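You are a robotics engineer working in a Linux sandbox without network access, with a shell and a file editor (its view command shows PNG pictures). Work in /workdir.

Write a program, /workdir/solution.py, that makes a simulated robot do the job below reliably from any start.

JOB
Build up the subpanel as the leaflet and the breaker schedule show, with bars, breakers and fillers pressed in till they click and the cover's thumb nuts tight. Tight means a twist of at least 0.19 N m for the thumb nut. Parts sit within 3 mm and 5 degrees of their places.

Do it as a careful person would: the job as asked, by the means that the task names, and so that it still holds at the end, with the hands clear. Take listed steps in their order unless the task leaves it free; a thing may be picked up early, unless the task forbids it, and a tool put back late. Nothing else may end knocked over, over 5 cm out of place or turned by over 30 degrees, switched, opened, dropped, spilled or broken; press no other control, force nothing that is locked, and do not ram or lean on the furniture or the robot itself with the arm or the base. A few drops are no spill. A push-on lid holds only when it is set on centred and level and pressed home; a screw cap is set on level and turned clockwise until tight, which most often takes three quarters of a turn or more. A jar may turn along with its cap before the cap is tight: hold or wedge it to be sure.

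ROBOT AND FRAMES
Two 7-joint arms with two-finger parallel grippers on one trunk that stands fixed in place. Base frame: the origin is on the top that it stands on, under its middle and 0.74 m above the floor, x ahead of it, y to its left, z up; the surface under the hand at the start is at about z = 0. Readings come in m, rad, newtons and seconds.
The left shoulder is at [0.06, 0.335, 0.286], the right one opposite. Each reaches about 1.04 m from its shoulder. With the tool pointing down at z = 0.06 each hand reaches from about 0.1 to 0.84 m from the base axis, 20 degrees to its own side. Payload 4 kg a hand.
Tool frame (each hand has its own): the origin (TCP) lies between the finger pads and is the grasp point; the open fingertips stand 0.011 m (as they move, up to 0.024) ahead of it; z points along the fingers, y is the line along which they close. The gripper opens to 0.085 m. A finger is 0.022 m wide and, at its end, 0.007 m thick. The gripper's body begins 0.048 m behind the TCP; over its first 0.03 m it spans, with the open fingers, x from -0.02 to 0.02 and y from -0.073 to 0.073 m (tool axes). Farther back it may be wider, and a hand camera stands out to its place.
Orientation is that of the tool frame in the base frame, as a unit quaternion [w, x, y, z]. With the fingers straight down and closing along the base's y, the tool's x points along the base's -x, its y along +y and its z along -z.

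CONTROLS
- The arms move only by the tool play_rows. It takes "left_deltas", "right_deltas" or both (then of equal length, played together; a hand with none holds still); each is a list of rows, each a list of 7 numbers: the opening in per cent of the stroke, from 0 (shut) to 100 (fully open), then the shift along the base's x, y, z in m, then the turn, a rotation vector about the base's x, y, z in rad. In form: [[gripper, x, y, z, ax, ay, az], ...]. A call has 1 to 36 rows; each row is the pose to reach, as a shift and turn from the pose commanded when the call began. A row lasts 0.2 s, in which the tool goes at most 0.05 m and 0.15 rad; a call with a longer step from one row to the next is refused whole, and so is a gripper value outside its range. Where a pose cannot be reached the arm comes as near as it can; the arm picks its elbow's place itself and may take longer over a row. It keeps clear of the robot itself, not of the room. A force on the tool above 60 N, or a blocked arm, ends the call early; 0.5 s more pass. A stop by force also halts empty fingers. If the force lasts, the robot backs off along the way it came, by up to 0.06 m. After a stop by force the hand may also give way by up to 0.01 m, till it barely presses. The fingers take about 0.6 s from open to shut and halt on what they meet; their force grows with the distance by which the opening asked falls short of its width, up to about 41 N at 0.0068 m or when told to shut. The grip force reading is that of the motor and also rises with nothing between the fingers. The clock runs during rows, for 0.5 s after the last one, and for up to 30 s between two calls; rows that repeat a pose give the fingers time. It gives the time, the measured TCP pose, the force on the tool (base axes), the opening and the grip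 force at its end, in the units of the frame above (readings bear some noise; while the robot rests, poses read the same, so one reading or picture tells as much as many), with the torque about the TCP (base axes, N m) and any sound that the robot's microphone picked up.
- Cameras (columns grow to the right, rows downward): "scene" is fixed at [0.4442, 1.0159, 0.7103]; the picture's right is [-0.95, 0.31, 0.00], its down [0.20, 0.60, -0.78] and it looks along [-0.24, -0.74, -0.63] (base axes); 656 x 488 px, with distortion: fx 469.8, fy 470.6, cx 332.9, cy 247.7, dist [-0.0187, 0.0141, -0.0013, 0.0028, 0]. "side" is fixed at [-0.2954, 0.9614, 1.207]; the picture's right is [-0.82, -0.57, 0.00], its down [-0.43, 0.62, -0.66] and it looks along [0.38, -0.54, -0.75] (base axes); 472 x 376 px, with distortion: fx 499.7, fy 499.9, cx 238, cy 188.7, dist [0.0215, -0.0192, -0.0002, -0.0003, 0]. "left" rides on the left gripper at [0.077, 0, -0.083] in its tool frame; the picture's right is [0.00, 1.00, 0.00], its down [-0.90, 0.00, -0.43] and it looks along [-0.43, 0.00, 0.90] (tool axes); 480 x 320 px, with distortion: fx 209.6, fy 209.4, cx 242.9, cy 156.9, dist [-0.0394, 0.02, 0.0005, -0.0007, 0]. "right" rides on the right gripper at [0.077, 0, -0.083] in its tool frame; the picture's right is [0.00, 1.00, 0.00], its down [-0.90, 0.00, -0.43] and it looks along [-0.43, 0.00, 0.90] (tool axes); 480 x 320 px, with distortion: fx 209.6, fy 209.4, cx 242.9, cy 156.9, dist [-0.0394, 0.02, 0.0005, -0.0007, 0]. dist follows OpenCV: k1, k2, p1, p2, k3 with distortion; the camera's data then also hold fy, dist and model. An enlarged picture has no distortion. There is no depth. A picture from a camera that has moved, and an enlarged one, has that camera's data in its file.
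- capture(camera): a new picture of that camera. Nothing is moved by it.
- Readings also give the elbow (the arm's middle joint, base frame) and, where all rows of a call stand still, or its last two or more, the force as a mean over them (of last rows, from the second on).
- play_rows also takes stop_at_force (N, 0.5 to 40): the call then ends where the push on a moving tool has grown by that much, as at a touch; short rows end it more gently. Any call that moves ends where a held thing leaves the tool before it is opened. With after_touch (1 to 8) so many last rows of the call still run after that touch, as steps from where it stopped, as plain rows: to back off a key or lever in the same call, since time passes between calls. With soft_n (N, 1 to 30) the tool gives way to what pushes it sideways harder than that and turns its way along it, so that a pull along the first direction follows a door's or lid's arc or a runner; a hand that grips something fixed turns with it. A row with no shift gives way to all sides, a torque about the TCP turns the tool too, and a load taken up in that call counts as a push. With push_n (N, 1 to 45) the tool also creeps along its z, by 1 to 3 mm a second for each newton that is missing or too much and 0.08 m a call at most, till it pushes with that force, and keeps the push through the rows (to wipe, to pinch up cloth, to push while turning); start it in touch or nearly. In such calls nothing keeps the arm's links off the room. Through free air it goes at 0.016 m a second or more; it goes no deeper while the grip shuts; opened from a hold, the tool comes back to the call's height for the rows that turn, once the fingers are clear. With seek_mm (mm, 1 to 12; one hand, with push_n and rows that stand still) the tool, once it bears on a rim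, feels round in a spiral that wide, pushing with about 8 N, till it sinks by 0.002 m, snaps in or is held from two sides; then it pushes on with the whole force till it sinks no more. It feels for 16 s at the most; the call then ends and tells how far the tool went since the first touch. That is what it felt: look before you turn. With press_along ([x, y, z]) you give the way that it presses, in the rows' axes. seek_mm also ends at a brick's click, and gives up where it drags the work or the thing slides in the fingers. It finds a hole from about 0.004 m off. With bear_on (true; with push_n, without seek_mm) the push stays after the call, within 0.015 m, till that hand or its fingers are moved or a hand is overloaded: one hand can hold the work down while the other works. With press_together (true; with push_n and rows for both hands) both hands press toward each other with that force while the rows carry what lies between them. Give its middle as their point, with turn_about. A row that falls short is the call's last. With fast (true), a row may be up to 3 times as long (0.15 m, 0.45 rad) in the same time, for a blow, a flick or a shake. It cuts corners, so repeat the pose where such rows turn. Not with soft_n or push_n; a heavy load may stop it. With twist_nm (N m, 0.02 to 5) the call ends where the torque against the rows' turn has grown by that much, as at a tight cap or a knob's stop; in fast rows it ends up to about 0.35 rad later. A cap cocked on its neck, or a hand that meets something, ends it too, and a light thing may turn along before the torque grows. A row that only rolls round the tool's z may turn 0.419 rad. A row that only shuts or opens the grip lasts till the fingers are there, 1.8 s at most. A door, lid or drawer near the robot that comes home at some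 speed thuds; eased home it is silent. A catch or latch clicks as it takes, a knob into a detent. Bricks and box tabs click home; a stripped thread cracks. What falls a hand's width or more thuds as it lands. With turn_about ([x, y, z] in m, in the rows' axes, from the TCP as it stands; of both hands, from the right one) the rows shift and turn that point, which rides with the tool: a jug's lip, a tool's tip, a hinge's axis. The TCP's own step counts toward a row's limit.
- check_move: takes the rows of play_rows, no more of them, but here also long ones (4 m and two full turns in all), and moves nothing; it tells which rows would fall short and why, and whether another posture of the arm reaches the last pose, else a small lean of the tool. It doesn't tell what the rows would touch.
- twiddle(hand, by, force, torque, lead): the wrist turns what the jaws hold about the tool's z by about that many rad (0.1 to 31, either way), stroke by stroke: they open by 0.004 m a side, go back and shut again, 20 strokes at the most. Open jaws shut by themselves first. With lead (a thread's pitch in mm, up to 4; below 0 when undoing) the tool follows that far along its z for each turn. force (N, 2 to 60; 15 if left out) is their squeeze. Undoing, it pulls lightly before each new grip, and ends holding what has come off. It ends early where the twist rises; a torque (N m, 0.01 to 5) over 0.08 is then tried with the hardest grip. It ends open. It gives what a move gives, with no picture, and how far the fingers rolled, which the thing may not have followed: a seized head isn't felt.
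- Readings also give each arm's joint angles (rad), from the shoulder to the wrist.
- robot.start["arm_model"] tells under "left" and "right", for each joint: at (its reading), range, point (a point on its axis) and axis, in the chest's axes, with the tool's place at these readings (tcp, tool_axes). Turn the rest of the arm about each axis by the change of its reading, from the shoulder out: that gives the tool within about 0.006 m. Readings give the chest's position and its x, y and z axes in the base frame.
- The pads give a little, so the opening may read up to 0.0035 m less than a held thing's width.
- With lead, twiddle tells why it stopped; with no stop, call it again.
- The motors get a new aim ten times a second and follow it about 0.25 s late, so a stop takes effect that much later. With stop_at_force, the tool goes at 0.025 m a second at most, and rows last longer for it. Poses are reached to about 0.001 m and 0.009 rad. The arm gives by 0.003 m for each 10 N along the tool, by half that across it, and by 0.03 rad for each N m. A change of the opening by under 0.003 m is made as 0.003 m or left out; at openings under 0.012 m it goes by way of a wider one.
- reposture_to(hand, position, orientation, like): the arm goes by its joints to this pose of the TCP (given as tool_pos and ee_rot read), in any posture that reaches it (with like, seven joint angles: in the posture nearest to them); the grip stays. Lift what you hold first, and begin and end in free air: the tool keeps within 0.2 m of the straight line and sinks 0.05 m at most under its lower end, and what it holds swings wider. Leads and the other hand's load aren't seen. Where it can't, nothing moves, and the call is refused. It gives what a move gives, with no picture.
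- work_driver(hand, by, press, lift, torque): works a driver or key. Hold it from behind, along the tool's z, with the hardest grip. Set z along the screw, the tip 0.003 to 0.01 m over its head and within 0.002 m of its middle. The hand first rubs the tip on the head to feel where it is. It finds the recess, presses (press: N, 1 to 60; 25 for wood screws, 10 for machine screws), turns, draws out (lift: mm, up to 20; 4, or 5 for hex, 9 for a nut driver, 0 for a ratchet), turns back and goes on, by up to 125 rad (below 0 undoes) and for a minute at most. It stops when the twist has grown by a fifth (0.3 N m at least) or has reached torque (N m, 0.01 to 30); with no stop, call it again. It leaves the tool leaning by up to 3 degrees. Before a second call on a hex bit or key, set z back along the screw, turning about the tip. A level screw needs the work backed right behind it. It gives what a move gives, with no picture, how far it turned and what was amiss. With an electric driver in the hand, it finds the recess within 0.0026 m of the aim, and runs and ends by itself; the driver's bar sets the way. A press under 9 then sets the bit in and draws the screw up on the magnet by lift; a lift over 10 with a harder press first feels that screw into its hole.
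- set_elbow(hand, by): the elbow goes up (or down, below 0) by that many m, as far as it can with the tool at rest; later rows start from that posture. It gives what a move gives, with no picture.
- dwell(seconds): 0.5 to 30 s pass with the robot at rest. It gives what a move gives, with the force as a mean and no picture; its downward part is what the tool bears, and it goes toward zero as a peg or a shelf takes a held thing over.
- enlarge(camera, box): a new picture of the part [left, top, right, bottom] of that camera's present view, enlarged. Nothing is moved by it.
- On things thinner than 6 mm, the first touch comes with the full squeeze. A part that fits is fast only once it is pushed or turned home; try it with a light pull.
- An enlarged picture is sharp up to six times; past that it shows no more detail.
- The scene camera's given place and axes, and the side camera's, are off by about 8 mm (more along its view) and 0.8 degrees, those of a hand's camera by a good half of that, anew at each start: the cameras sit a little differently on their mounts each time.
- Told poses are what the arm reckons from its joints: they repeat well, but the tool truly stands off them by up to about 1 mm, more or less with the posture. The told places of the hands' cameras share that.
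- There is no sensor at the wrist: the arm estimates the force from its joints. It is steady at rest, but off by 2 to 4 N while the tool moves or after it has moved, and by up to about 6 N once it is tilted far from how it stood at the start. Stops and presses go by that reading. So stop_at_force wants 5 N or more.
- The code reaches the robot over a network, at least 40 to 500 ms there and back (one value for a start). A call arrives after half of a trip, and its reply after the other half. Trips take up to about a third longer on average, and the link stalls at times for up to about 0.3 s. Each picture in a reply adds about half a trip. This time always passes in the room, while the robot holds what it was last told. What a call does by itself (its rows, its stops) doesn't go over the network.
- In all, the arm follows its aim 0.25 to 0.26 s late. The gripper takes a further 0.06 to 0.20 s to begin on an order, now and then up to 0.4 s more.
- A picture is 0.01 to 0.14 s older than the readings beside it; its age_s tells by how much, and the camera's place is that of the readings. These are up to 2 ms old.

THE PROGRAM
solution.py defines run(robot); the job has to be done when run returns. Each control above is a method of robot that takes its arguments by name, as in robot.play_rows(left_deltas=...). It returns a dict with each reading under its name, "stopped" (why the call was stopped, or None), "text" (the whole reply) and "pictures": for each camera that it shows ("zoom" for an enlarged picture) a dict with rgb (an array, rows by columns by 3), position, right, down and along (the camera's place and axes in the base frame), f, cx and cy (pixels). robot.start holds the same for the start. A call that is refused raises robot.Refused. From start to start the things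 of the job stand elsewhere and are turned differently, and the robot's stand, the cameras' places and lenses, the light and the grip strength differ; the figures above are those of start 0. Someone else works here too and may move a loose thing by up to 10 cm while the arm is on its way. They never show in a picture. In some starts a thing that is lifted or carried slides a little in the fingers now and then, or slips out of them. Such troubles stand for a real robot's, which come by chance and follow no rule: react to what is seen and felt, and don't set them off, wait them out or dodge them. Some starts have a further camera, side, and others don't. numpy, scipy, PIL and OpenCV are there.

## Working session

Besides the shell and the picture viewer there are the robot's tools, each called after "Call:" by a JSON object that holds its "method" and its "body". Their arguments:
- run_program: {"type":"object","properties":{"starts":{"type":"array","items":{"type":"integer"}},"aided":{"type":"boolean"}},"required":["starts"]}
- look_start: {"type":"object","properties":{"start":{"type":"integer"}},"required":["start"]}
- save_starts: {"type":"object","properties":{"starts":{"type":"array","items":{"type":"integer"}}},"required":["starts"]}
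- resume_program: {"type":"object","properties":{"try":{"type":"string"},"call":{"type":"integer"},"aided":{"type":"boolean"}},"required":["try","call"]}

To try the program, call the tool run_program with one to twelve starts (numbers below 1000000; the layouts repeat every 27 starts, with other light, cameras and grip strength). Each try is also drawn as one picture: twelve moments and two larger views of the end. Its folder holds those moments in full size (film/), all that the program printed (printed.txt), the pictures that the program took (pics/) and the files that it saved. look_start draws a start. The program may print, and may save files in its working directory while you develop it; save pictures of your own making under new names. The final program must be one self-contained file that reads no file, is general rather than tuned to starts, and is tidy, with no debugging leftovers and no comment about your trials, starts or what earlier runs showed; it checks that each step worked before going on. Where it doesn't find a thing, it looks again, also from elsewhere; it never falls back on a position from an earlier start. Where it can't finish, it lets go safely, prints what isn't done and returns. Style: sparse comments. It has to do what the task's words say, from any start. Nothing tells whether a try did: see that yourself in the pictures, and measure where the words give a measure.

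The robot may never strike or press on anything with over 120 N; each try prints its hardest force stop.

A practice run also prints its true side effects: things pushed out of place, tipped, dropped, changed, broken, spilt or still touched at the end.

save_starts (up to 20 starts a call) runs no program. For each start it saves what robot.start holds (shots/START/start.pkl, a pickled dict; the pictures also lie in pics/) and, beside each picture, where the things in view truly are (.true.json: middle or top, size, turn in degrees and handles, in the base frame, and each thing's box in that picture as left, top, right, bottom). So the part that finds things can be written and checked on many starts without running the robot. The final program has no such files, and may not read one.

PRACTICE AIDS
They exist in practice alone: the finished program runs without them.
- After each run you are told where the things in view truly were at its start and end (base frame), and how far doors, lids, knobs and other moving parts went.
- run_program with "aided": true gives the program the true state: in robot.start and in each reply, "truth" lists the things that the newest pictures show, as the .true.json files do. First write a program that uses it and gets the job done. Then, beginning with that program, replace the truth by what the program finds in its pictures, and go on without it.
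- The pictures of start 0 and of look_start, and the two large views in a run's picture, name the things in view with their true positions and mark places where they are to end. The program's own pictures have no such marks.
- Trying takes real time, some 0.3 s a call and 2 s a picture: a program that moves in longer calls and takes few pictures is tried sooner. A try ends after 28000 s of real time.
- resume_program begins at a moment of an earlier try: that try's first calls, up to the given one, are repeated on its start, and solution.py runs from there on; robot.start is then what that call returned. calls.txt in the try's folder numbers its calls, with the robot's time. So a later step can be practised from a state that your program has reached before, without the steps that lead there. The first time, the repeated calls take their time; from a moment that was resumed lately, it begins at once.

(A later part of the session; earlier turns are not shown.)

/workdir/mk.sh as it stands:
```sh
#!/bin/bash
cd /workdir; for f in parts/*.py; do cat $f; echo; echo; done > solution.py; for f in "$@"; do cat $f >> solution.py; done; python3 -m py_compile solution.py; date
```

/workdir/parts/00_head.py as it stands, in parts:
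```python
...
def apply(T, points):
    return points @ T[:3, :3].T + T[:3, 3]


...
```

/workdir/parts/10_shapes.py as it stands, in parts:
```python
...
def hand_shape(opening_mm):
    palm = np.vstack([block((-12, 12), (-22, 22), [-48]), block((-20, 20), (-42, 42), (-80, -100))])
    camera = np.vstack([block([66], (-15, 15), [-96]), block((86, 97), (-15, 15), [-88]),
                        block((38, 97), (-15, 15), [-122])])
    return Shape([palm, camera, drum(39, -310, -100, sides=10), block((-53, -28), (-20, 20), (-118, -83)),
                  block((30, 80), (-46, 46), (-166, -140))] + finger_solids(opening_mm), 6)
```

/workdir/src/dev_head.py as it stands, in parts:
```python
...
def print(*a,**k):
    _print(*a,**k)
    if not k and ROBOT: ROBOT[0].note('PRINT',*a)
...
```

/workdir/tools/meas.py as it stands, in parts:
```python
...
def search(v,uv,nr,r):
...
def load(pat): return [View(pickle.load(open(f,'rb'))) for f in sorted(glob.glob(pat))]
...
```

```bash
cd /workdir; cat parts/40_plan* parts/50_hands*
```

```text
# ---------------------------------------------------------------- planning

SLACK, HOVER = 0.1, 0.1
# How much wider than a part the fingers stand to take it and to let it go.
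PLAY, RELEASE = 0.009, 0.006
# The tool's pose in the part's frame; a hand that comes askew turns the part by skew as it shuts.
Grasp = namedtuple('Grasp', 'tool width play skew', defaults=(PLAY, np.eye(4)))
Move = namedtuple('Move', 'arm grasp goal')
PAD = block(np.arange(-10, 11, 2.5), [0], np.arange(-29, 0, 2.5)) * MM
AROUND = [heading(angle * DEG) for angle in range(0, 180, 30)]

# Closing axis, width and middle (mm) of the ways to hold a part for moving it.
ON_BREAKER = [(Y, 76, (0, 0, 28)), (Y, 40, (0, 0, 59)), (Z, 45, (0, 34, 22.5)), (Z, 45, (0, -34, 22.5)),
              (Z, 60, (0, 18, 30)), (Z, 60, (0, -18, 30))]
PINCHES = {'single': ON_BREAKER + [(X, 24.8, (0, 0, 30))],
           'double': ON_BREAKER + [(X, 50.2, (0, 0, 30))],
           'bar': [(Z, 24, (0, y, 12)) for y in (0, -24, 24)] + [(X, 14, (0, 0, 9))],
           'entry': [(Y, 13.2, (0, 0, 19)), (X, 38, (0, 0, 19))],
           'filler': [(Y, 30, (0, 0, 19)), (X, 8, (0, 0, 19)), (Y, 47.6, (0, 0, 7))],
           'nut': [(closing, 25.6, (0, 0, 9)) for closing in AROUND],
           'cover': []}

# Closing axes, width, fingertip places (mm) and leans (degrees) of the ways to hold a part for seating it.
SEAT_HOLDS = {'single': ([Y], 40, [(0, 0, 45.5)], (0, 12, 24, 36)),
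              'double': ([Y], 40, [(0, 0, 45.5)], (0, 12, 24, 36)),
              'bar': ([X], 8, [(0, 24, 16.4), (0, -24, 16.4)], (0, 10, 20)),
              'entry': ([Y], 13.2, [(0, 0, 14)], (0, 12, 24)),
              'filler': ([Y], 30, [(0, 0, 8.8)], (0, 12, 24, 36)),
              'cover': ([X, Y], 24, [(0, 0, 7)], (0, 12, 24)),
              'nut': (AROUND, 25.6, [(0, 0, 5)], (0, 18))}
# The same for pressing on its top with the fingers shut.
PRESSES = {'bar': ([Y], 0, [(0, 0, 24)], (0, 12, 24)), 'filler': ([X, Y], 0, [(0, 0, 22.7)], (0, 12, 24, 36))}


def grasp_at(closing, approach, tip, width):
    return Grasp(pose(frame(closing, approach), tip - tip_reach(width) * approach), width)


def grasps_from_above(closings, width, tips, leans):
    for closing, tip, lean, s in itertools.product(closings, tips, {*leans, *(-lean for lean in leans)}, (1, -1)):
        lift = 11 * np.sin(abs(lean) * DEG) + min(2, abs(lean) / 9)
        yield grasp_at(s * closing, turn(lean * DEG * closing) @ -Z, (tip + lift * Z) * MM, width * MM)


def loose_grasps(kind, T, bold):
    """Holds of a part as it lies, with the fingers leaning; bold ones also come off centre or askew."""
    up = T[2, :3]
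    shifts = list(itertools.product((0, 0.007, -0.007), (0, 0.007))) if bold else [(0, 0)]
    twists = np.array([(0, 0), (22, 0), (-22, 0), (0, 16), (0, -16)][:1 + 4 * bold]) * DEG
    leans = np.array([0, 20, -20, 35, -35, 45, -45, 55, -55][:5 if bold else 9]) * DEG
    for closing, width, middle in PINCHES[kind]:
        if abs(closing @ up) < (0.7 if bold else 0.35):
            down = unit(closing * (closing @ up) - up)
            across = np.cross(closing, down)
            for (aside, lift), twist, lean, s in itertools.product(shifts, twists, leans, (1, -1)):
                approach = turn(lean * closing) @ down
                tip = np.array(middle) * MM + aside * across + 0.006 * approach
                play = 0.02 if twist.any() else PLAY
                skew = turn(twist @ (down, across))
                tilt = abs(skew @ closing @ up) * (width * MM + play + 0.014) / 2
                tip += up * (lift + max(0, 0.003 + tilt + 0.011 * abs(np.sin(lean)) - apply(T, tip)[2]))
                yield grasp_at(s * closing, approach, tip, width * MM)._replace(play=play,
                                                                                skew=pose(skew, tip - skew @ tip))


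def hand_on(width, play):
    return hand_shape(round(min(STROKE, width + play) / MM))


def is_sound(shape, grasp, up):
    """Whether the open hand comes down over the part untouched, and both pads then bear on it."""
    pads = [PAD + (0, s * (grasp.width / 2 - MM), tip_reach(grasp.width)) for s in (-1, 1)]
    if min(shape.contains(apply(grasp.tool, pad)).sum() for pad in pads) < 7:
        return False
    hand, tool = hand_on(grasp.width, grasp.play), grasp.skew @ grasp.tool
    return not (shape.hides(apply(tool, hand.points[hand.points[:, 2] > -0.06]), 10 * up, MM).any()
                or hand.hides(apply(inverse(tool), shape.points), -10 * up @ tool[:3, :3], MM).any())


def sides_up(kind, toward):
    """The directions that may point up as the part is set down, the nearest to toward first."""
    ups = [s * rest.up for rest in USUAL_RESTS + ODD_RESTS if rest.kind == kind for s in (1, -1)]
    return sorted((up for up in ups if up[2] > -0.9), key=lambda up: -up @ toward)


def best_of(options):
    """The option that begins with the greatest ease."""
    return max(options, key=lambda option: option[0], default=None)


def ranked(options):
    return sorted((option for option in options if option[0] > 0), key=lambda option: -option[0])


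class Planner:
    """Finds the next move that brings a part toward its seat, as if the parts in without were gone."""

    def __init__(self, cell, part, seat=np.eye(4), without=()):
        self.table, self.arms, self.barred = cell.table, cell.arms, cell.barred
        self.kind, self.seat, self.meetings = part.kind, cell.table.box @ seat, {}
        self.heights, self.around = (self.table.heights([part, *without], box) for box in (True, False))

    @cached_property
    def seatings(self):
        return self.ways_in(SEAT_HOLDS[self.kind])

    def ways_in(self, holds):
        """The handiest Moves that end with the part in its seat; a hand leans only where it has to."""
        angles = {'cover': [0], 'nut': range(0, 360, 30)}.get(self.kind, [0, 180])
        goals = [self.seat @ pose(turn(angle * DEG * Z)) for angle in angles]
        ways = []
        for arm, grasp in itertools.product(self.arms, grasps_from_above(*holds)):
            for ease, goal in ranked((self.ease(arm, goal, grasp, self.around), goal) for goal in goals):
                if self.table.admits(hand_on(grasp.width, RELEASE), goal @ grasp.tool):
                    straightness = grasp.tool[2, 2] ** (40 if self.kind == 'nut' else 6)
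                    ways.append((min(ease, 0.5) * straightness, Move(arm, grasp, goal)))
                    break
        return [way for way in ways if way[0] > 0.7 * best_of(ways)[0]]

    def ease(self, arm, T, grasp, heights=None):
        """Above 0 where the arm can come down to this hold of the part at T; the more the better."""
        tool, heights = T @ grasp.tool, self.heights if heights is None else heights
        slack = arm.slack(tool) if tool[2, 2] < -0.55 else 0
        if slack > SLACK:
            slack = min(slack, arm.slack(shifted(tool, HOVER * Z)) + 0.05)
        if slack <= SLACK or clearance(heights, hand_on(grasp.width, grasp.play), tool) < MM:
            return 0
        if any(arm is other and np.abs(step_between(tool, pose) * (5, 5, 5, 1, 1, 1)).max() < 0.15
               for other, pose in self.barred):
            return 0
        return min(slack, 0.45) + 0.2 * (clearance(heights, hand_on(grasp.width, 0.024), tool) > 0)

    def direct(self, T):
        """The best way from T straight into the seat, with its ease."""
        options = ranked((self.ease(move.arm, T, move.grasp), ease, move) for ease, move in self.seatings
                         if T[2, 2] > 0.97)
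        best = max(options, key=lambda option: option[0] + 4 * option[1], default=None)
        return best and best[::2]

    def holds(self, T, bold=False):
        """The sound holds of the part at T, the handiest and nearest to its middle first."""
        shape, options = SHAPES[self.kind], []
        for arm, grasp in itertools.product(self.arms, loose_grasps(self.kind, T, bold)):
            ease = self.ease(arm, T @ grasp.skew, grasp)
            lever = np.linalg.norm(apply(inverse(grasp.tool), shape.centre)[0])
            options.append((ease * (1 - 6 * lever) * (0.6 if grasp.play > PLAY else 1), arm, grasp))
        return (option for option in ranked(options) if is_sound(shape, option[2], T[2, :3]))

    @cached_property
    def spots(self):
        return self.table.spots(self.heights)

    def landings(self, arm, grasp, up, near):
        """Poses on the table with up upward at which the arm can let go of the part, the handiest first."""
        if -grasp.tool[:3, 2] @ up < 0.55:
            return
        flat = apply(resting(self.kind, up), SHAPES[self.kind].corners)
        spots = self.spots[self.spots[:, 2] > np.hypot(flat[:, 0], flat[:, 1]).max() + 0.002]
        reach = np.linalg.norm(spots[:, :2] - arm.shoulder[:2], axis=1)
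        costs = (0.3 * np.linalg.norm(spots[:, :2] - near[:2], axis=1) + np.maximum(np.abs(reach - 0.42), 0.1)
                 - 2 * np.minimum(spots[:, 2], 0.07))
        chosen = []
        for spot in spots[np.argsort(costs)]:
            if len(chosen) < 30 and all(np.linalg.norm(spot[:2] - other) > 0.05 for other in chosen):
                chosen.append(spot[:2])
                poses = [resting(self.kind, up, spot, yaw * DEG) for yaw in range(0, 360, 30)]
                yield from ranked((self.ease(arm, T, grasp), T) for T in poses)

    def set_upright(self, arm, grasp, near, tries=90):
        """Where to stand the held part so that it can go into its seat from there."""
        options = []
        for ease, T in itertools.islice(self.landings(arm, grasp, Z, near), tries):
            onward = self.direct(T)
            if onward:
                options.append((min(ease, onward[0]), T))
                if options[-1][0] > 0.5:
                    break
        return best_of(options)

    def by_table(self, T, tries=8):
        options = []
        for ease, arm, grasp in itertools.islice((hold for hold in self.holds(T) if hold[2].tool[2, 2] < -0.55), tries):
            landing = self.set_upright(arm, grasp, self.table.box[:3, 3], 12 * tries)
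            if landing:
                options.append((min(ease, landing[0]) + 0.3 * min(-grasp.tool[2, 2], -(T @ grasp.tool)[2, 2]),
                                Move(arm, grasp, landing[1])))
                if options[-1][0] > 0.7:
                    break
        return best_of(options)

    def meeting(self, arm, grasp):
        """Where a bar held on its side is passed to the other hand: (ease, its pose, the other's hold)."""
        key = arm, (grasp.tool.round(3) + 0).tobytes()
        if key not in self.meetings:
            other, end = self.arms[arm is self.arms[0]], np.sign(grasp.tool[1, 3])
            theirs = next(hold for hold in grasps_from_above(*SEAT_HOLDS['bar'][:3], [0])
                          if hold.tool[1, 3] * end < 0 > hold.tool[1, 0] * end)
            options = []
            for x, y, yaw in itertools.product((0.24, 0.3, 0.36), np.linspace(-0.15, 0.15, 7), range(0, 360, 15)):
                T = shifted(resting('bar', unit(Z - np.sign(grasp.tool[0, 2]) * X), (x, y), yaw * DEG), 0.13 * Z)
                if (T @ grasp.tool)[1, 2] * arm.side < -0.45:
                    slack = min(arm.slack(T @ grasp.tool), other.slack(T @ theirs.tool))
                    over_box = (np.abs(apply(inverse(self.table.box), T[:3, 3])[:2]) < (0.17, 0.15)).all()
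                    options.append((min(slack, 0.45) - 0.1 * over_box - 0.1 * abs(y), T, theirs))
            self.meetings[key] = best_of(options)
        return self.meetings[key]

    def by_hand(self, T):
        """A bar is taken by one end, with the camera and any lean toward that end, and passed on."""
        options = []
        for ease, arm, grasp in self.holds(T) if self.kind == 'bar' else []:
            camera, _, approach, place = grasp.tool[1]
            if abs(grasp.tool[0, 2]) > 0.8 and camera * place > 0.01 and approach * place < 1e-4:
                meeting = self.meeting(arm, grasp)[0]
                if meeting > SLACK:
                    options.append((min(ease, meeting + 0.2) - 0.2 * abs(approach), Move(arm, grasp, None)))
        return best_of(options)

    def after_pass(self, arm, grasp):
        for _, move in self.seatings:
            if move.arm is arm and np.allclose(move.grasp.tool, grasp.tool):
                return 'seat', move
        landing = self.set_upright(arm, grasp, self.table.box[:3, 3])
        if landing is None:
            raise Trouble('there is no room to stand the bar')
        return 'set down', Move(arm, grasp, landing[1])

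    def onward(self, T, tries=8):
        for action, way in (('seat', self.direct), ('pass', self.by_hand),
                            ('set down', lambda T: self.by_table(T, tries))):
            option = way(T)
            if option:
                return action, option[1]

    def set_aside(self, T, suits):
        """A Move that lays the part elsewhere at a pose that suits, if need be on another side."""
        for bold, up in itertools.product((False, True), sides_up(self.kind, T[2, :3])[:3]):
            holds = (hold for hold in self.holds(T, bold) if -hold[2].tool[:3, 2] @ up > 0.55)
            for _, arm, grasp in itertools.islice(holds, 8):
                for ease, goal in itertools.islice(self.landings(arm, grasp, up, self.table.box[:3, 3]), 0, 150, 3):
                    if ease > 0.3 and suits(goal):
                        return 'set down', Move(arm, grasp, goal)

    def next_move(self, T):
        """What to do with the part at T, and the Move; None where there is no way."""
        if self.seatings:
            return self.onward(T) or self.set_aside(T, lambda goal: self.onward(goal, 2))
# ---------------------------------------------------------------- moving about and looking

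class Cell:
    """Both arms at the table."""

    def __init__(self, robot):
        readings = dict(robot.start)
        self.arms = [Arm(robot, name, readings) for name in ('left', 'right')]
        self.table = Table(self.arms)
        self.needed = Counter(name for name, _ in STEPS)
        self.barred = []

    def other(self, arm):
        return self.arms[arm is self.arms[0]]

    def move(self, arm, path, pace=0.045, **options):
        start = arm.tool[:3, 3]
        reply = arm.follow(path, pace, **options)
        if arm.load and arm.opening < arm.load.width - 0.0045:
            name, arm.load, back = arm.load.part.name, None, start - arm.tool[:3, 3]
            raise Trouble(f'the {name} slipped out of the fingers',
                          arm.tool[:3, 3] + back * 0.1 / max(0.15, np.linalg.norm(back)))
        if reply['stopped'] and not options.keys() & {'stop_at_force', 'push_n', 'twist_nm'}:
            raise Trouble(f'the {arm.name} arm was stopped: {reply["stopped"]}', arm.tool[:3, 3])
        return reply

    def lowest_gap(self, arm, path, heights):
        hand = hand_shape(round(arm.grip / MM) if arm.load is None else round(arm.load.width / MM))
        bodies = [(hand, np.eye(4))] + ([(arm.load.part.shape, arm.load.pose)] if arm.load else [])
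        return min(clearance(heights, shape, T @ place) for T in path for shape, place in bodies)

    def route(self, arm, goal):
        """Up, across above all that stands in the way, and down to goal."""
        start, heights = arm.tool, cv2.dilate(self.table.heights(), disc(4))
        swing = np.mean([arm.posture(T)[0] for T in (start, goal)])
        for detour, rise in itertools.product((None, 0.4, 0.3), np.arange(0, 0.21, 0.03)):
            level = min(start[2, 3], goal[2, 3]) + rise
            stops = [shifted(T, max(0, level - T[2, 3]) * Z) for T in (start, goal)]
            if detour:
                stops.insert(1, pose(tool_axes(swing + np.pi), arm.shoulder * (1, 1, 0) + detour * heading(swing)
                                     + max(level, 0.2) * Z))
            across = arm.arc(stops)
            if self.lowest_gap(arm, stops[:1] + across, heights) > 0.012:
                return stops[:1] + across + [goal]
        stops = [shifted(T, max(0, 0.25 - T[2, 3]) * Z) for T in (start, goal)]
        return stops[:1] + arm.arc(stops) + [goal]

    def travel(self, arm, goal, alone=True):
        if alone:
            self.park(self.other(arm))
        path = self.route(arm, goal)
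        if arm.is_twisted():
            self.move(arm, [shifted(arm.tool, max(0, 0.24 - arm.tool[2, 3]) * Z)])
            arm.reposture(shifted(goal, max(0, 0.24 - goal[2, 3]) * Z))
            path = [goal]
        self.move(arm, path)
        if arm.is_twisted() or not arm.is_at(goal):
            self.move(arm, [shifted(arm.tool, max(0, 0.24 - arm.tool[2, 3]) * Z)])
            arm.reposture(shifted(goal, max(0, 0.24 - goal[2, 3]) * Z))
            self.move(arm, [goal])
        return arm.is_at(goal)

    def park(self, arm):
        if not arm.parked:
            place = arm.shoulder * (1, 1, 0) + 0.36 * heading(arm.side * 80 * DEG) + 0.3 * Z
            poses = [pose(tool_axes(yaw * DEG), place) for yaw in range(0, 360, 30)]
            roll = np.clip(arm.posture(arm.tool)[6], -1.5, 1.5)
            self.travel(arm, min(poses, key=lambda T: abs(arm.posture(T)[6] - roll)), alone=False)
            arm.parked = True

    def look(self, arm, target, yaw, distance=0.42):
        """A wide view of target with the camera on the side yaw, or None where the arm cannot take one."""
        for tilt in np.arange(0, 45, 8) * DEG:
            poses = [viewpoint(target, tool_axes(yaw, tilt, toward * DEG), distance) for toward in range(0, 360, 30)]
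            poses = [T for T in poses if arm.slack(T) > 0.2 and np.hypot(*(T[:3, 3] - arm.shoulder)[:2]) > 0.24]
            for T in sorted(poses, key=lambda T: -arm.slack(T)):
                if is_aloft(T):
                    return arm.picture() if self.travel(arm, T) else None

    def survey(self, twist=0.0):
        """Views of the whole table, each arm its own side up to the table's end."""
        views = []
        for arm, ys in zip(self.arms, (np.arange(0, 0.7, 0.2), np.arange(-0.2, -1.1, -0.2))):
            arm.grip, own, covered = STROKE, [], []
            for y in ys:
                own.append(self.look(arm, np.array([0.11, y, 0]), twist - arm.side * 90 * DEG))
                covered.append(y)
                if own[-1]:
                    arm.wood = wood_tone(own[-1:]) if arm.wood is None else arm.wood
                    beyond = np.array([(x, y + arm.side * 0.1, 0) for x in np.linspace(0, 0.3, 30)])
                    if sample(own[-1].foreground, own[-1].project(beyond)).mean() > 0.95:
                        break
            own += [self.look(arm, np.array([0.46, y, 0]), twist + arm.side * 90 * DEG) for y in covered[::-1]]
            own = [view for view in own if view]
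            arm.wood = wood_tone(own)
            views += own
        return views

    def get_bearings(self):
        for arm in self.arms:
            x, _, z = arm.tool[:3, 3]
            arm.follow([shifted(arm.tool, (min(0, 0.43 - x), 0, 0.33 - z))])
        views = self.survey()
        found = find_box(views)
        if found is None or found.support < 0.5:
            views += self.survey(45 * DEG)
            found = find_box(views)
        if found is None or found.support < 0.5:
            raise Trouble('the box was not found')
        self.table.box = found.pose
        for arm in self.arms[::-1]:
            shots = [arm.picture() for T in calibration_poses(arm, found.pose) if self.travel(arm, T)]
            arm.box = calibrate(arm, shots, found.pose)
        self.table.box = min(self.arms, key=lambda arm: np.linalg.norm(arm.shoulder - arm.box[:3, 3])).box
        self.table.parts = find_parts(views, USUAL_RESTS, self.table.area, self.table.things(), self.needed,
                                      self.table.is_credible)
        self.table.map_clutter(views)
        self.table.mark_out()

    def missing(self):
        return self.needed - Counter(part.name for part in self.table.parts)

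    def take_stock(self, views, place=None):
        """Brings the table up to date where the views show it; few views count only for sure parts."""
        table, near = self.table, place is None or TABLE.paint([drum(0.2, 0, 1, *place[:2])]) > 0
        for part in list(table.parts):
            if any(view.shows(apply(part.pose, part.shape.corners), 20).all() for view in views):
                seen = confirm(part.kind, part.pose, views, table.things([part]), part.name)
                if seen.score < min(part.score, SURE) - 0.3:
                    table.parts.remove(part)
        table.parts += find_parts(views, USUAL_RESTS + ODD_RESTS, table.area, table.things(), self.missing(),
                                  lambda part: len(views) > 2 and table.is_credible(part))
        table.map_clutter(views, near)

    def look_around(self, place):
        """Looks at a place from several sides, till no part is missing."""
        place = np.r_[np.clip(place[0], 0.08, 0.5), place[1], 0]
        arm = min(self.arms, key=lambda arm: abs(np.linalg.norm((place - arm.shoulder)[:2]) - 0.35))
        arm.grip, views = STROKE, []
        for yaws in ((-90, 90), (0, 180)):
            views += filter(None, [self.look(arm, place, yaw * DEG) for yaw in yaws])
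            if views:
                self.take_stock(views, place)
                if not self.missing():
                    break
```

```bash
cd /workdir; cat parts/60_work* parts/70_build*; cat src/dev_head.py src/full.py
```

```text
# ---------------------------------------------------------------- handling parts

Load = namedtuple('Load', 'part pose width origin')
GRIPPED = (0.0008, 0.0006, 0.0008, 0.004, 0.008, 0.015)
BACK = pose(p=-0.08 * Z)


class Handler(Cell):
    """Picking parts up, setting them down and passing them on."""

    def reach(self, arm, T, height=HOVER):
        """Goes to that height over T, in a posture from which the arm can come down to it."""
        if not (self.travel(arm, shifted(T, height * Z)) and arm.can_follow([T])):
            self.barred.append((arm, T))
            raise Trouble(f'a pose is out of the {arm.name} arm\'s reach')

    def feel(self, arm, path, pace=0.005):
        """Follows the path slowly; tells whether it got to the end without a touch."""
        return not self.move(arm, path, pace, stop_at_force=10)['stopped']

    def rise(self, arm, by=HOVER):
        self.move(arm, [shifted(arm.tool, by * Z)], 0.025)

    def sight(self, arm, part):
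        """Takes a close look at the part, which may also tell its rating or which end is which."""
        shape, others = part.shape, self.table.things([part])
        view, blockers = arm.close_up(shape, part.pose, 0.02), neighbours(shape, part.pose, others)
        found = first = refit(shape, part.pose, view, ON_TABLE, ON_TABLE, 0.014, blockers)
        if part.kind in ('entry', 'nut'):
            flipped = nudged(found.pose, np.r_[0, 0, 0, np.pi * found.pose[:3, 1]], apply(found.pose, shape.centre))
            found = likeliest(found, fit(shape, flipped, [view], ON_TABLE, 0.002, blockers=blockers))
        name = None if part.kind in BREAKERS and part.pose[2, 2] > 0.97 else part.name
        seen = confirm(part.kind, found.pose, [view], others, name)
        if seen.score < LIKELY:
            self.table.forget(part)
            raise Trouble(f'the {part.name} is not where it was', part.centre)
        mistaken = seen.name != part.name or found is not first
        part.name, part.pose, part.score = seen.name, seen.pose, max(part.score, seen.score)
        if mistaken:
            raise Trouble('it is not as it seemed from afar')
        return seen

    def close(self, arm, part, grasp, origin):
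        """Shuts the fingers, which centres the part between them; tells whether they hold it."""
        off = inverse(part.pose @ grasp.skew @ grasp.tool) @ arm.tool
        held = inverse(grasp.tool @ pose(turn(turn_of(off[:3, :3]) * Y), off[:3, 3] * (1, 0, 1)))
        opening = arm.grip
        arm.set_grip(0)
        if -0.0045 < arm.opening - grasp.width < 0.002:
            arm.load = Load(part, held, grasp.width, origin)
        else:
            arm.set_grip(opening)
        return arm.load is not None

    def let_go(self, arm):
        load, arm.load = arm.load, None
        arm.set_grip(load.width + RELEASE)

    def pick(self, arm, part, grasp):
        arm.grip = min(STROKE, grasp.width + grasp.play)
        self.reach(arm, part.pose @ grasp.skew @ grasp.tool)
        self.sight(arm, part)
        tool = part.pose @ grasp.skew @ grasp.tool
        self.move(arm, [shifted(tool, HOVER * Z), shifted(tool, 0.07 * Z)], 0.02)
        if not (self.feel(arm, [tool]) and self.close(arm, part, grasp, part.pose)):
            self.barred.append((arm, tool))
            self.table.parts.remove(part)
            self.rise(arm)
            raise Trouble(f'the fingers missed the {part.name}', part.centre)
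        self.table.parts.remove(part)
        local = inverse(self.table.box) @ part.pose
        if self.table.built.hides(apply(local, part.shape.points), 10 * Z, 2 * MM).any():
            outward = unit((part.centre - self.table.box[:3, 3]) * (1, 1, 0))
            self.feel(arm, [shifted(arm.tool, 0.01 * outward + MM * Z)])
        self.rise(arm)

    def look_at_load(self, arm):
        """Finds how the part sits in the fingers, along which it may have slid; tells whether it was made out."""
        load, axes = arm.load, arm.tool[:3, :3]
        T = arm.tool @ load.pose
        view = arm.close_up(load.part.shape, T, 0.012)
        found = likeliest(*(fit(load.part.shape, shifted(T, slide * MM * axes[:, 2]), [view], GRIPPED, 0.0025, axes)
                            for slide in (0, 3, 6, 9, 12, -3)))
        if found.support > 0.4:
            arm.load = load._replace(pose=inverse(arm.tool) @ found.pose)
        return found.support > 0.4

    def set_down(self, arm, goal):
        part = arm.load.part
        self.reach(arm, goal @ inverse(arm.load.pose))
        leeway = 0.007 if self.look_at_load(arm) else 0.022
        tool = goal @ inverse(arm.load.pose)
        self.move(arm, [shifted(tool, HOVER * Z), shifted(tool, 0.07 * Z)], 0.02)
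        if self.feel(arm, [shifted(tool, 0.003 * Z)]):
            self.feel(arm, [shifted(tool, -0.5 * MM * Z)], 0.002)
        if arm.tool[2, 3] > tool[2, 3] + leeway:
            TABLE.paint([apply(goal, part.shape.corners)], 0.04, self.table.clutter)
            arm.load = arm.load._replace(origin=None)
            self.rise(arm)
            raise Trouble(f'something is in the way of the {part.name}', goal[:3, 3])
        self.let_go(arm)
        part.pose = goal
        self.table.parts.append(part)
        self.rise(arm)

    def hand_over(self, giver, meeting, grasp):
        taker, part = self.other(giver), giver.load.part
        self.reach(giver, meeting @ inverse(giver.load.pose), 0)
        self.look_at_load(giver)
        part.pose = giver.tool @ giver.load.pose
        taker.grip = grasp.width + 0.016
        if not self.travel(taker, part.pose @ grasp.tool @ BACK, alone=False):
            raise Trouble('the hands cannot meet')
        view = taker.close_up(part.shape, part.pose, 0.012)
        blockers = [(finger_shape(round(giver.opening / MM)), giver.tool)]
        part.pose = search_fit(part.shape, part.pose, view, (0.002,) * 3 + (0.01,) * 3, 0.008, blockers).pose
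        tool = part.pose @ grasp.tool
        self.move(taker, [tool @ BACK, tool @ pose(p=-0.025 * Z)], 0.02)
        taken = self.feel(taker, [tool]) and self.close(taker, part, grasp, None)
        if taken:
            self.let_go(giver)
        empty = giver if taken else taker
        self.move(empty, [empty.tool @ BACK], 0.02)
        self.park(empty)
        if not taken:
            raise Trouble(f'the other hand missed the {part.name}')

    def put_down(self, arm):
        """Frees the hand: the part goes back to where it lay, or else to a free place."""
        part, held, width, goal = arm.load
        if goal is None:
            up = sides_up(part.kind, -held[2, :3])[0]
            landings = Planner(self, part).landings(arm, Grasp(inverse(held), width), up, arm.tool[:3, 3])
            goal = next(landings, (0, None))[1]
        if goal is None:
            raise Trouble(f'there is no room to put the {part.name} down')
        arm.load = arm.load._replace(origin=None)
        self.set_down(arm, goal)
# ---------------------------------------------------------------- building up

BOX_SEEN = (0.002, 0.002, 0.001, 0.002, 0.002, 0.005)
BOX_LOST = (0.01, 0.01, 0.002, 0.002, 0.002, 0.05)
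TIGHT, THREAD = 0.36, 1.0
# How far above its seat a part that has found its way in may come to rest.
REST_GAPS = {'single': 0.0035, 'double': 0.0035, 'bar': 0.003, 'filler': 0.003, 'entry': 0.003, 'cover': 0.0018,
             'nut': 0.0085}


class Builder(Handler):
    """Seating the parts, step by step."""

    def look_at_box(self, arm):
        blockers = [(arm.load.part.shape, arm.tool @ arm.load.pose)] if arm.load else []
        view = arm.picture((40, 0, 440, 267))
        found = refit(self.table.built, arm.box, view, BOX_SEEN, BOX_LOST, 0.012, blockers=blockers)
        arm.box = found.pose
        return found

    def clicked(self, arm):
        return 'snap' in arm.heard or 'click' in arm.heard

    def press(self, arm, force, **options):
        self.move(arm, [arm.tool], rest=8, push_n=force, press_along=[0, 0, -1], **options)

    def press_home(self, arm):
        """Presses until the click is heard."""
        for force in (35, 45):
            if not self.clicked(arm):
                self.press(arm, force)
        return self.clicked(arm)

    def lower(self, arm, goal, seek):
        """Lines the held part up over its seat and lowers it; tells whether it went in."""
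        kind = arm.load.part.kind
        height = max(HOVER - goal[2, 3], 0.045)
        self.reach(arm, arm.box @ goal @ inverse(arm.load.pose), height)
        self.look_at_load(arm)
        if kind != 'cover':
            self.look_at_box(arm)
        tool = self.target = arm.box @ goal @ inverse(arm.load.pose)
        aside = arm.box[:3, 0] * MM * (1 if kind in BREAKERS else np.sign(goal[0, 3]) * (kind == 'filler'))
        self.move(arm, [shifted(tool, height * Z + aside)], 0.02, rest=1)
        arm.heard = ''
        if self.feel(arm, [shifted(tool, 0.009 * Z + aside), shifted(tool, 0.007 * Z)]):
            self.feel(arm, [tool], 0.002)
        if seek and arm.tool[2, 3] - tool[2, 3] > REST_GAPS[kind]:
            self.press(arm, 10, seek_mm=4)
        return arm.tool[2, 3] - tool[2, 3] < REST_GAPS[kind]

    def tamp(self, part, seat):
        """Presses on the middle of a part in its seat, with the fingers shut."""
        for _, (arm, grasp, goal) in ranked(Planner(self, part, seat).ways_in(PRESSES[part.kind]))[:2]:
            goal = inverse(self.table.box) @ goal
            arm.grip = 0
            self.reach(arm, arm.box @ goal @ grasp.tool, 0.06)
            self.look_at_box(arm)
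            tool = arm.box @ goal @ grasp.tool
            self.move(arm, [shifted(tool, 0.06 * Z), shifted(tool, 0.03 * Z)], 0.02)
            arm.heard = ''
            self.feel(arm, [tool])
            home = self.press_home(arm)
            self.rise(arm, 0.06)
            if home:
                return True
        return False

    def screw_on(self, arm):
        """Turns the nut that stands on its stud; tells whether it ran down and came tight."""
        arm.load, turned = None, 0
        for _ in range(6):
            reply = arm.call('twiddle', hand=arm.name, by=30, lead=THREAD, torque=TIGHT)
            arm.grip, turned = arm.opening, turned + reply['fingers rolled']
            if 'twist' in str(reply['stopped']):
                return turned > 20
        return False

    def seat(self, arm, goal):
        """Puts the held part into its seat and makes it fast; goal is that pose in the box."""
        part = arm.load.part
        for attempt in range(3):
            if self.lower(arm, goal, seek=attempt > 0):
                if part.kind == 'entry':
                    self.press(arm, 15)
                if part.kind in ('entry', 'cover', 'nut') or self.press_home(arm) or part.kind in PRESSES:
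                    break
            if not self.feel(arm, [shifted(arm.tool, 0.03 * Z)]):
                break
        else:
            raise Trouble(f'the {part.name} does not go into its seat')
        if part.kind == 'nut':
            fast = self.screw_on(arm)
        else:
            fast = part.kind not in PRESSES or self.clicked(arm)
            self.let_go(arm)
        self.rise(arm)
        if not fast and part.kind in PRESSES:
            fast = self.tamp(part, goal)
        if part.kind in ('entry', 'cover') and not self.inspect(arm, part, goal):
            raise Trouble(f'the {part.name} did not stay in its seat', self.table.box[:3, 3])
        self.table.built = self.table.built.joined(part.shape, goal)
        self.needed[part.name] -= 1
        return fast

    def inspect(self, arm, part, goal):
        """Whether the part is seen in its seat."""
        T = arm.box @ goal
        view = arm.close_up(part.shape, T, 0.02)
        found = refit(part.shape, T, view, (0.001,) * 3 + (0.01,) * 3, (0.005,) * 3 + (0.1,) * 3, 0.008,
                      [(self.table.built, arm.box)])
        self.inspected = found
        return found.support > 0.4 and np.abs(apply(found.pose - T, part.shape.corners)).max() < 0.004

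    def choose(self, name, seat):
        """The part to move next with its planner, what to do and how; a neighbour in the way goes first."""
        parts = sorted((part for part in self.table.parts if part.name == name),
                       key=lambda part: np.linalg.norm(part.centre - self.table.box[:3, 3]) - (part.pose[2, 2] > 0.97))
        for part in parts:
            planner = Planner(self, part, seat)
            way = planner.next_move(part.pose)
            if way:
                return part, planner, *way
        for part, count in itertools.product(parts, range(1, 6)):
            jam = part.centre if Planner(self, part, seat).seatings else apply(self.table.box, seat[:3, 3])
            others = sorted((other for other in self.table.parts if other is not part and other.kind != 'cover'),
                            key=lambda other: np.linalg.norm(other.centre - jam))[:count]
            if len(others) == count and Planner(self, part, seat, others).next_move(part.pose):
                for other in others[::-1]:
                    planner = Planner(self, other)
                    way = planner.set_aside(other.pose, lambda T: np.linalg.norm(T[:3, 3] - jam) > 0.18)
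                    if way:
                        return other, planner, *way
        if not parts:
            raise Trouble(f'no {name} is seen')
        self.table.forget(parts[0])
        raise Trouble(f'there is no way to take the {name}', parts[0].centre)

    def bring(self, name, seat):
        """Moves a part of that name until it is in the seat; tells whether it is fast there."""
        for _ in range(9):
            part, planner, action, move = self.choose(name, seat)
            if action == 'seat' and part.kind == 'cover':
                self.reach(move.arm, move.goal @ move.grasp.tool, 0.045)
                self.look_at_box(move.arm)
            self.pick(move.arm, part, move.grasp)
            if action == 'pass':
                _, meeting, grasp = planner.meeting(move.arm, move.grasp)
                self.hand_over(move.arm, meeting, grasp)
                action, move = planner.after_pass(self.other(move.arm), grasp)
            if action == 'seat':
                return self.seat(move.arm, inverse(self.table.box) @ move.goal)
            self.set_down(move.arm, move.goal)
        raise Trouble(f'the {name} does not get nearer to its seat')

    def free_hands(self):
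        for arm, _ in itertools.product(self.arms, range(3)):
            try:
                if arm.load:
                    self.put_down(arm)
            except Trouble as trouble:
                print('Trouble:', trouble)

    def install(self, name, place):
        """One step of the leaflet, tried again after each trouble unless the same one keeps coming."""
        seat, troubles, look_at = pose(p=np.array(place) * MM), Counter(), None
        while troubles.total() < 14 and max(troubles.values(), default=0) < 5:
            try:
                if look_at is not None:
                    self.look_around(look_at)
                if self.missing()[name]:
                    self.take_stock(self.survey(troubles.total() * 25 * DEG))
                return self.bring(name, seat)
            except Trouble as trouble:
                print(f'Trouble with the {name}:', trouble)
                troubles[str(trouble)] += 1
                look_at = trouble.place
                self.free_hands()
        return False


def run(robot):
    builder, open_steps = Builder(robot), list(STEPS)
    try:
        builder.get_bearings()
        while open_steps and builder.install(*open_steps[0]):
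            open_steps.pop(0)
    except (Trouble, robot.Refused) as trouble:
        print('Trouble:', trouble)
    try:
        builder.free_hands()
        for arm in builder.arms:
            builder.park(arm)
    except (Trouble, robot.Refused) as trouble:
        print('Trouble:', trouble)
    print('Not done: ' + ', '.join(name for name, _ in open_steps) if open_steps else 'The subpanel is built up.')


import pickle, time as _time, os as _os, sys as _sys, traceback as _tb
np.set_printoptions(precision=2, suppress=True, linewidth=200)
class Recorder:
    def __init__(s, robot, first=0):
        s._r=robot; s.start=robot.start; s.Refused=robot.Refused; s.log=[]; s.truth=robot.start.get('truth'); s.t_robot=0; s.n=first; s.trace=open('trace.txt','w',buffering=1)
        if not first: pickle.dump(robot.start,open('start.pkl','wb'))
    def note(s,*a): print('   ',*a,file=s.trace)
    def __getattr__(s,name):
        if name.startswith('_'): raise AttributeError(name)
        def f(**k):
            t=_time.time(); fr=_sys._getframe(1); stack=[]
            while fr and len(stack)<8:
                if fr.f_code.co_name not in ('call','follow','move','picture','wrapped','run','<module>','<listcomp>') and 'solution' in fr.f_code.co_filename: stack.append(fr.f_code.co_name)
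                fr=fr.f_back
            try: r=getattr(s._r,name)(**k)
            except s.Refused as e:
                s.log.append((name,k,str(e))); print(s.n,name,'REFUSED',e,file=s.trace); raise
            s.t_robot+=_time.time()-t; s.n+=1
            if r.get('truth'): s.truth=r['truth']
            d=dict(r); d['pictures']={c:{a:b for a,b in p.items() if a!='rgb'} for c,p in r.get('pictures',{}).items()}; d['dt']=_time.time()-t; d['n']=s.n
            s.log.append((name,k,d))
            h=k.get('hand') or k.get('camera') or ('left' if 'left_deltas' in k else 'right')
            line=f"{s.n} {r.get('time_s',0):.0f}s {name[:4]} {h[0]} {'<'.join(stack[:3])}"
            if h+'_tool_pos' in r and name!='enlarge':
                line+=f" p{(np.array(r[h+'_tool_pos'])*1000).round(1)} F{np.array(r[h+'_wrist_force']).round(0)} w{r[h+'_grip_width']*1000:.1f}"
            extra={a:b for a,b in r.items() if not a.startswith(('left_','right_','chest')) and a not in ('time_s','text','pictures','truth') and 'joints allow' not in a and b}
            print(line,extra or '',file=s.trace); return r
        return f
    def dump(s): pickle.dump(s.log,open('log.pkl','wb'))
_View=View
_os.makedirs('views',exist_ok=True)
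class View(_View):
    def __init__(s,z,a):
        _View.__init__(s,z,a); s.d=dict(z,hand=a.name,tool=a.tool,opening=a.opening,call=a.robot.n,error=a.camera_error,wood=a.wood)
        pickle.dump(s.d,open(f'views/{a.robot.n}.pkl','wb')); s.n=a.robot.n; s.d=None
def save_state(c,tag):
    robot=c.arms[0].robot
    st=dict(n=robot.n,readings={k:v for k,v in c.arms[0].readings.items() if k.startswith(('left_','right_'))},
        arms=[{k:v for k,v in vars(a).items() if k not in('robot','readings','load')} for a in c.arms],
        table={k:v for k,v in vars(c.table).items() if k not in('parts','built')},parts=[(p.kind,p.name,p.pose,p.score) for p in c.table.parts],
        built=vars(c.table.built),rest={k:v for k,v in vars(c).items() if k in ('needed','done')})
    st['table']['clutter']=st['table']['clutter'].astype(np.float16)
    import gzip
    pickle.dump(st,gzip.open(f'state_{tag}.pkl','wb',1)); robot.note('STATE',tag,'at call',robot.n)
def load_state(cls,robot,path):
    import gzip
    st=pickle.load(gzip.open(path,'rb')); c=cls.__new__(cls); c.arms=[]; c.barred=[]
    robot=Recorder(robot,st['n']) if robot is not None else None
    for d in st['arms']:
        a=Arm.__new__(Arm); vars(a).update(d); a.robot=robot; a.readings=st['readings']; a.load=None; c.arms.append(a)
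    c.table=Table.__new__(Table); vars(c.table).update(st['table']); c.table.clutter=c.table.clutter.astype(np.float32)
    c.table.parts=[Part(*p) for p in st['parts']]; c.table.built=Shape.__new__(Shape); vars(c.table.built).update(st['built']); vars(c).update(st['rest'])
    return c,robot
def spy(cls,name,after):
    f=getattr(cls,name)
    def wrapped(s,*a,**k):
        before=dict(parts=list(s.table.parts),load=[x.load for x in s.arms],box=[x.box for x in s.arms],poses=[x.pose for x in a if isinstance(x,Part)])
        try: r=f(s,*a,**k)
        except Trouble as e: r=e
        try: after(s,a,r,before)
        except Exception as e: s.arms[0].robot.note('SPY ERROR',name,repr(e))
        if isinstance(r,Trouble): raise r
        return r
    setattr(cls,name,wrapped)
def dpose(A,B,R=np.eye(3)):
    s=step_between(A,B); return np.r_[s[:3]@R*1000,np.degrees(s[3:]@R)].round(1)
FITS=[]
NAMES={'cable entry':'entry','subpanel cover':'cover','double breaker':'double','single breaker':'single','neutral bar':'bar','ground bar':'bar','filler plate':'filler','thumb nut':'nut'}
def _rec(robot,kind,T,prior=None):
    FITS.append((robot.n,kind,T,prior,robot.truth)); pickle.dump(FITS,open('fits.pkl','wb'))
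def _true(robot,kind,T):
    tr=robot.truth; tr=tr['things'] if isinstance(tr,dict) else tr or []
    c=apply(T,SHAPES[kind].centre); t=min((t for t in tr if NAMES.get(t['name'])==kind),key=lambda t:np.linalg.norm(c-t['centre']),default=None)
    return f"true-est {((t['centre']-c)*1000).round(1)} z{t['centre'][2]} tilt {t['tilt']} yaw {t['yaw']}" if t else ''
def _load(s,a,r,b):
    arm=a[0]; i=s.arms.index(arm)
    if isinstance(r,Trouble): arm.robot.note('load lost',r); _rec(arm.robot,b['load'][i].part.kind,arm.tool@b['load'][i].pose); return
    T=arm.tool@arm.load.pose
    arm.robot.note('load moved',dpose(b['load'][i].pose,arm.load.pose),r,_true(arm.robot,arm.load.part.kind,T)); _rec(arm.robot,arm.load.part.kind,T,arm.tool@b['load'][i].pose)
def _box(s,a,r,b):
    arm=a[0]; i=s.arms.index(arm)
    if isinstance(r,Trouble): arm.robot.note('box lost',r); _rec(arm.robot,'box',arm.box); return
    arm.robot.note('box moved',dpose(b['box'][i],arm.box),'support %.2f'%r.support); _rec(arm.robot,'box',r.pose,b['box'][i])
def _sight(s,a,r,b):
    a[0].robot.note('sight',a[1].name,dpose(b['poses'][0],a[1].pose),r if isinstance(r,Trouble) else 'score %.2f'%r.score,_true(a[0].robot,a[1].kind,a[1].pose)); _rec(a[0].robot,a[1].kind,a[1].pose,b['poses'][0])
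def _inspect(s,a,r,b):
    arm,part,goal=a[:3]; T=arm.box@goal
    if isinstance(r,Trouble): arm.robot.note('inspect',r); return
    ok,r=r,s.inspected; arm.robot.note('inspect',ok,part.name,dpose(T,r.pose),'support %.2f'%r.support,'| seat',_true(arm.robot,part.kind,T)); _rec(arm.robot,part.kind,r.pose,T)
def _lower(s,a,r,b):
    a[0].robot.note('lower',r,'gap %.1f'%((a[0].tool-s.target)[2,3]*1000) if hasattr(s,'target') else '')
def _choose(s,a,r,b):
    s.arms[0].robot.note('choose',r if isinstance(r,Trouble) else (r[0].name,r[0].centre.round(3),r[2],r[3].arm.name))
def _stock(s,a,r,b):
    s.arms[0].robot.note('stock missing',dict(s.missing()),[(p.name[:2],*(p.centre*1000).round().astype(int).tolist(),float(round(p.score,2))) for p in s.table.parts if p not in b['parts']])
for _n,_f in dict(look_at_load=_load,look_at_box=_box,sight=_sight,inspect=_inspect,lower=_lower,choose=_choose,take_stock=_stock).items(): spy(Builder,_n,_f)
_print=print
def print(*a,**k):
    _print(*a,**k)
    if not k and ROBOT: ROBOT[0].note('PRINT',*a)
ROBOT=[]
_run=run
def run(robot):
    global Builder, STEPS
    t=_time.time(); B=Builder; first=0
    if RESUME:
        c,robot=load_state(B,robot,RESUME[0]); first=RESUME[1]; c.get_bearings=lambda: None
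    else:
        robot=Recorder(robot); c=B(robot)
    ROBOT.append(robot); ALL=STEPS; STEPS=STEPS[first:LAST]; Builder=lambda robot: c; install=c.install
    def step(name,place):
        k=ALL.index((name,place)); save_state(c,k); robot.note('STEP',k,name); return install(name,place)
    c.install=step
    try: _run(robot)
    finally:
        robot.dump(); robot.note('real',round(_time.time()-t),round(robot.t_robot))
```

```bash
cd /workdir; ./mk.sh; cat > src/t15.py <<'E'
import pickle,sys,re
sys.path.insert(0,'/workdir')
from solution import *
from collections import Counter
res,RS,RJ,el,LS,LL=pickle.load(open('runs/024_start35/post.pkl','rb'))
print(RS,RJ,el,LS,LL)
print(Counter(re.sub(r'[-\d.]+','#',t)[:200] for T,t in res).most_common(12))
E
python3 src/t15.py
```

```text
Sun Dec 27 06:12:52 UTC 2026
[ 0.0601 -0.3298  0.2858] [-0.951  0.145 -0.518  1.742  0.075  1.274  1.655] [ 0.0919 -0.386   0.7018] [0.0601 0.3302 0.2858] [0.42075872 0.31446669 0.30950006]
[('every row is in reach', 324), ("left hand would fall short: row # (row #: the arm would meet the robot's body; short by # m and # rad; no clear posture reaches the last pose from here; it does with the tool turned by [#, #, #] rad a", 44), ('left hand would fall short: row # (row #: the arm would meet the other arm; short by # m and # rad; no clear posture reaches the last pose from here; it does with the tool turned by [#, #, #] rad abou', 22), ('left hand would fall short: row # (row #: joint # at its end (# is at the shoulder); short by # m and # rad; another posture of the arm reaches the last pose)', 13), ("left hand would fall short: row # (row #: the arm would meet the robot's body; short by # m and # rad; another posture of the arm reaches the last pose)", 12), ("left hand would fall short: row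 # (row #: the arm would meet the robot's body; short by # m and # rad; no clear posture reaches the last pose from here)", 9), ("left hand would fall short: row #, # (row #: the arm would meet the robot's body; short by # m and # rad; another posture of the arm reaches the last pose)", 5), ('left hand would fall short: row #, # (row #: joint # at its end (# is at the shoulder); short by # m and # rad; no clear posture reaches the last pose from here; it does with the tool turned by [#, #,', 4), ("left hand would fall short: row #, # (row #: the arm would meet the robot's body; short by # m and # rad; no clear posture reaches the last pose from here; it does with the tool turned by [#, #, #] ra", 3), ('left hand would fall short: row #, # (row #: joint # at its end (# is at the shoulder); short by # m and # rad; another posture of the arm reaches the last pose)', 2), ('left hand would fall short: row # (row #: joint #, # at its end (# is at the shoulder); short by # m and # rad; another posture of the arm reaches the last pose)', 1), ('left hand would fall short: row #, # (row #: joint # at its end (# is at the shoulder); short by # m and # rad; no clear posture reaches the last pose from here)', 1)]
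```

```bash
cd /workdir; cat >> src/t15.py <<'E'
H=hand_shape(45)
rows=[]
for T,t in res:
    P=apply(T,H.points); r=np.hypot(P[:,0]-RS[0],P[:,1]-RS[1])
    k='ok' if 'every' in t else 'body' if 'body' in t else 'other' if 'other arm' in t else 'j'
    if k=='j': continue
    bands=[r[(P[:,2]>a)&(P[:,2]<=b)].min(initial=1) for a,b in ((-1,.06),(.06,.12),(.12,.2),(.2,.28),(.28,.4))]
    # wrist and forearm
    w=T[:3,3]-LL[2]*T[:3,2]
    m=re.search(r'short by ([\d.]+) m',t)
    rows.append((k,min(bands),*bands,np.hypot(*(w-RS)[:2]),np.hypot(*w[:2]),float(m.group(1)) if m else 0,T[0,3]-RS[0],T[1,3]-RS[1]))
for k in ('ok','body','other'):
    A=np.array([r[1:] for r in rows if r[0]==k]); A=A[np.argsort(A[:,0])]
    print(k,len(A)); print((A[:14]*1000).round().astype(int) if k=='ok' else (A[-14:]*1000).round().astype(int))
    if k=='ok': print('min by band',(A[:,1:7].min(0)*1000).round())
E
python3 src/t15.py | tail -50
```

```text
[ 0.0601 -0.3298  0.2858] [-0.951  0.145 -0.518  1.742  0.075  1.274  1.655] [ 0.0919 -0.386   0.7018] [0.0601 0.3302 0.2858] [0.42075872 0.31446669 0.30950006]
[('every row is in reach', 324), ("left hand would fall short: row # (row #: the arm would meet the robot's body; short by # m and # rad; no clear posture reaches the last pose from here; it does with the tool turned by [#, #, #] rad a", 44), ('left hand would fall short: row # (row #: the arm would meet the other arm; short by # m and # rad; no clear posture reaches the last pose from here; it does with the tool turned by [#, #, #] rad abou', 22), ('left hand would fall short: row # (row #: joint # at its end (# is at the shoulder); short by # m and # rad; another posture of the arm reaches the last pose)', 13), ("left hand would fall short: row # (row #: the arm would meet the robot's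 body; short by # m and # rad; another posture of the arm reaches the last pose)", 12), ("left hand would fall short: row # (row #: the arm would meet the robot's body; short by # m and # rad; no clear posture reaches the last pose from here)", 9), ("left hand would fall short: row #, # (row #: the arm would meet the robot's body; short by # m and # rad; another posture of the arm reaches the last pose)", 5), ('left hand would fall short: row #, # (row #: joint # at its end (# is at the shoulder); short by # m and # rad; no clear posture reaches the last pose from here; it does with the tool turned by [#, #,', 4), ("left hand would fall short: row #, # (row #: the arm would meet the robot's body; short by # m and # rad; no clear posture reaches the last pose from here; it does with the tool turned by [#, #, #] ra", 3), ('left hand would fall short: row #, # (row #: joint # at its end (# is at the shoulder); short by # m and # rad; another posture of the arm reaches the last pose)', 2), ('left hand would fall short: row # (row #: joint #, # at its end (# is at the shoulder); short by # m and # rad; another posture of the arm reaches the last pose)', 1), ('left hand would fall short: row #, # (row #: joint # at its end (# is at the shoulder); short by # m and # rad; no clear posture reaches the last pose from here)', 1)]
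ok 324
[[  48   58   48   48   72   88  130  315    0  -20  131]
 [  48   54   48   49  119  174  209  142    0   46   56]
 [  48   48   62   70  129  170  220  116    0   22   79]
 [  48   99   70   48  101  101  138  317    0  120   69]
 [  50   88   78   50   95   95  133  307    0  111   74]
 [  50   58   50   61   80   81  120  303    0   99   60]
 [  50   50   74   81  153  207  247   94    0   32   70]
 [  50 1000  114   96   50   50  140  402    0  138  -20]
 [  50   74   50   53   82   94  129  217    0  177   33]
 [  51   51   57   56   64  146  197  360    0   78   11]
 [  51   54   51   55  116  160  205  131    0   33   65]
 [  51 1000   81   51   52   80  133  217    0  -17  116]
 [  51   80   88   51   61  143  192  326    0   81   63]
 [  52 1000   76   75   53   52  184  357    0  106    3]]
min by band [ 48.  48.  48.  50.  50. 108.]
body 73
[[  77 1000  109   77   78   95  148  327   12  130   63]
 [  78 1000   93   78   79  120  204  132    9  127   73]
 [  85   94   85  109  116  116  153  243   39   80  131]
 [  86   86   86   88  143  186  233  103   30   36  101]
 [  86   95   86  112  112  112  150  185    9  -22  150]
 [  88 1000   89   88  113  219  330  105   78  -20  124]
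 [  92  106   92   92  109  108  145  192   51   -7  145]
 [  95 1000   96   95  106  180  285   52    5   13  132]
 [  95   95  101  112  192  246  283   77   64   17  119]
 [  98   98   99  130  177  220  263   78   11   35  137]
 [  98   98   98  124  155  179  230  110   24   -6  143]
 [ 101 1000  105  101  106  140  265   80   19  -10  143]
 [ 102  140  102  103  137  160  203  133    6  103  121]
 [ 107  107  119  141  247 1000  338   58   81    0  137]]
other 22
[[  45   53   45   62   68   68  106  389    9  104  -23]
 [  46   55   46   69   65   62  100  368   13  116  -21]
 [  46 1000   86   80   46   64  105  307   14   84   50]
 [  47 1000   74   62   47   63   99  354   11   98   13]
 [  47 1000   70   47   48   62  101  335    4   95   33]
 [  50 1000   87   94   50   73  233  298    5    6  103]
 [  50 1000  133  127   50   70  155  206    6   35  141]
 [  50  107   59   60   50   51   89  297   44  140  -31]
 [  51   75   73   56   51   57   94  256   20  171   -6]
 [  51   89   51   51   67   67  105  357   10  104   13]
 [  52 1000   78   52   52   60  127  319    5   83   73]
 [  54 1000   96   87   54   71  110  244    5   33  104]
 [  55   59   55   60   68   69  108  327    7   97   37]
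 [  56   92   61   61   58   56   95  347   24  120  -48]]
```

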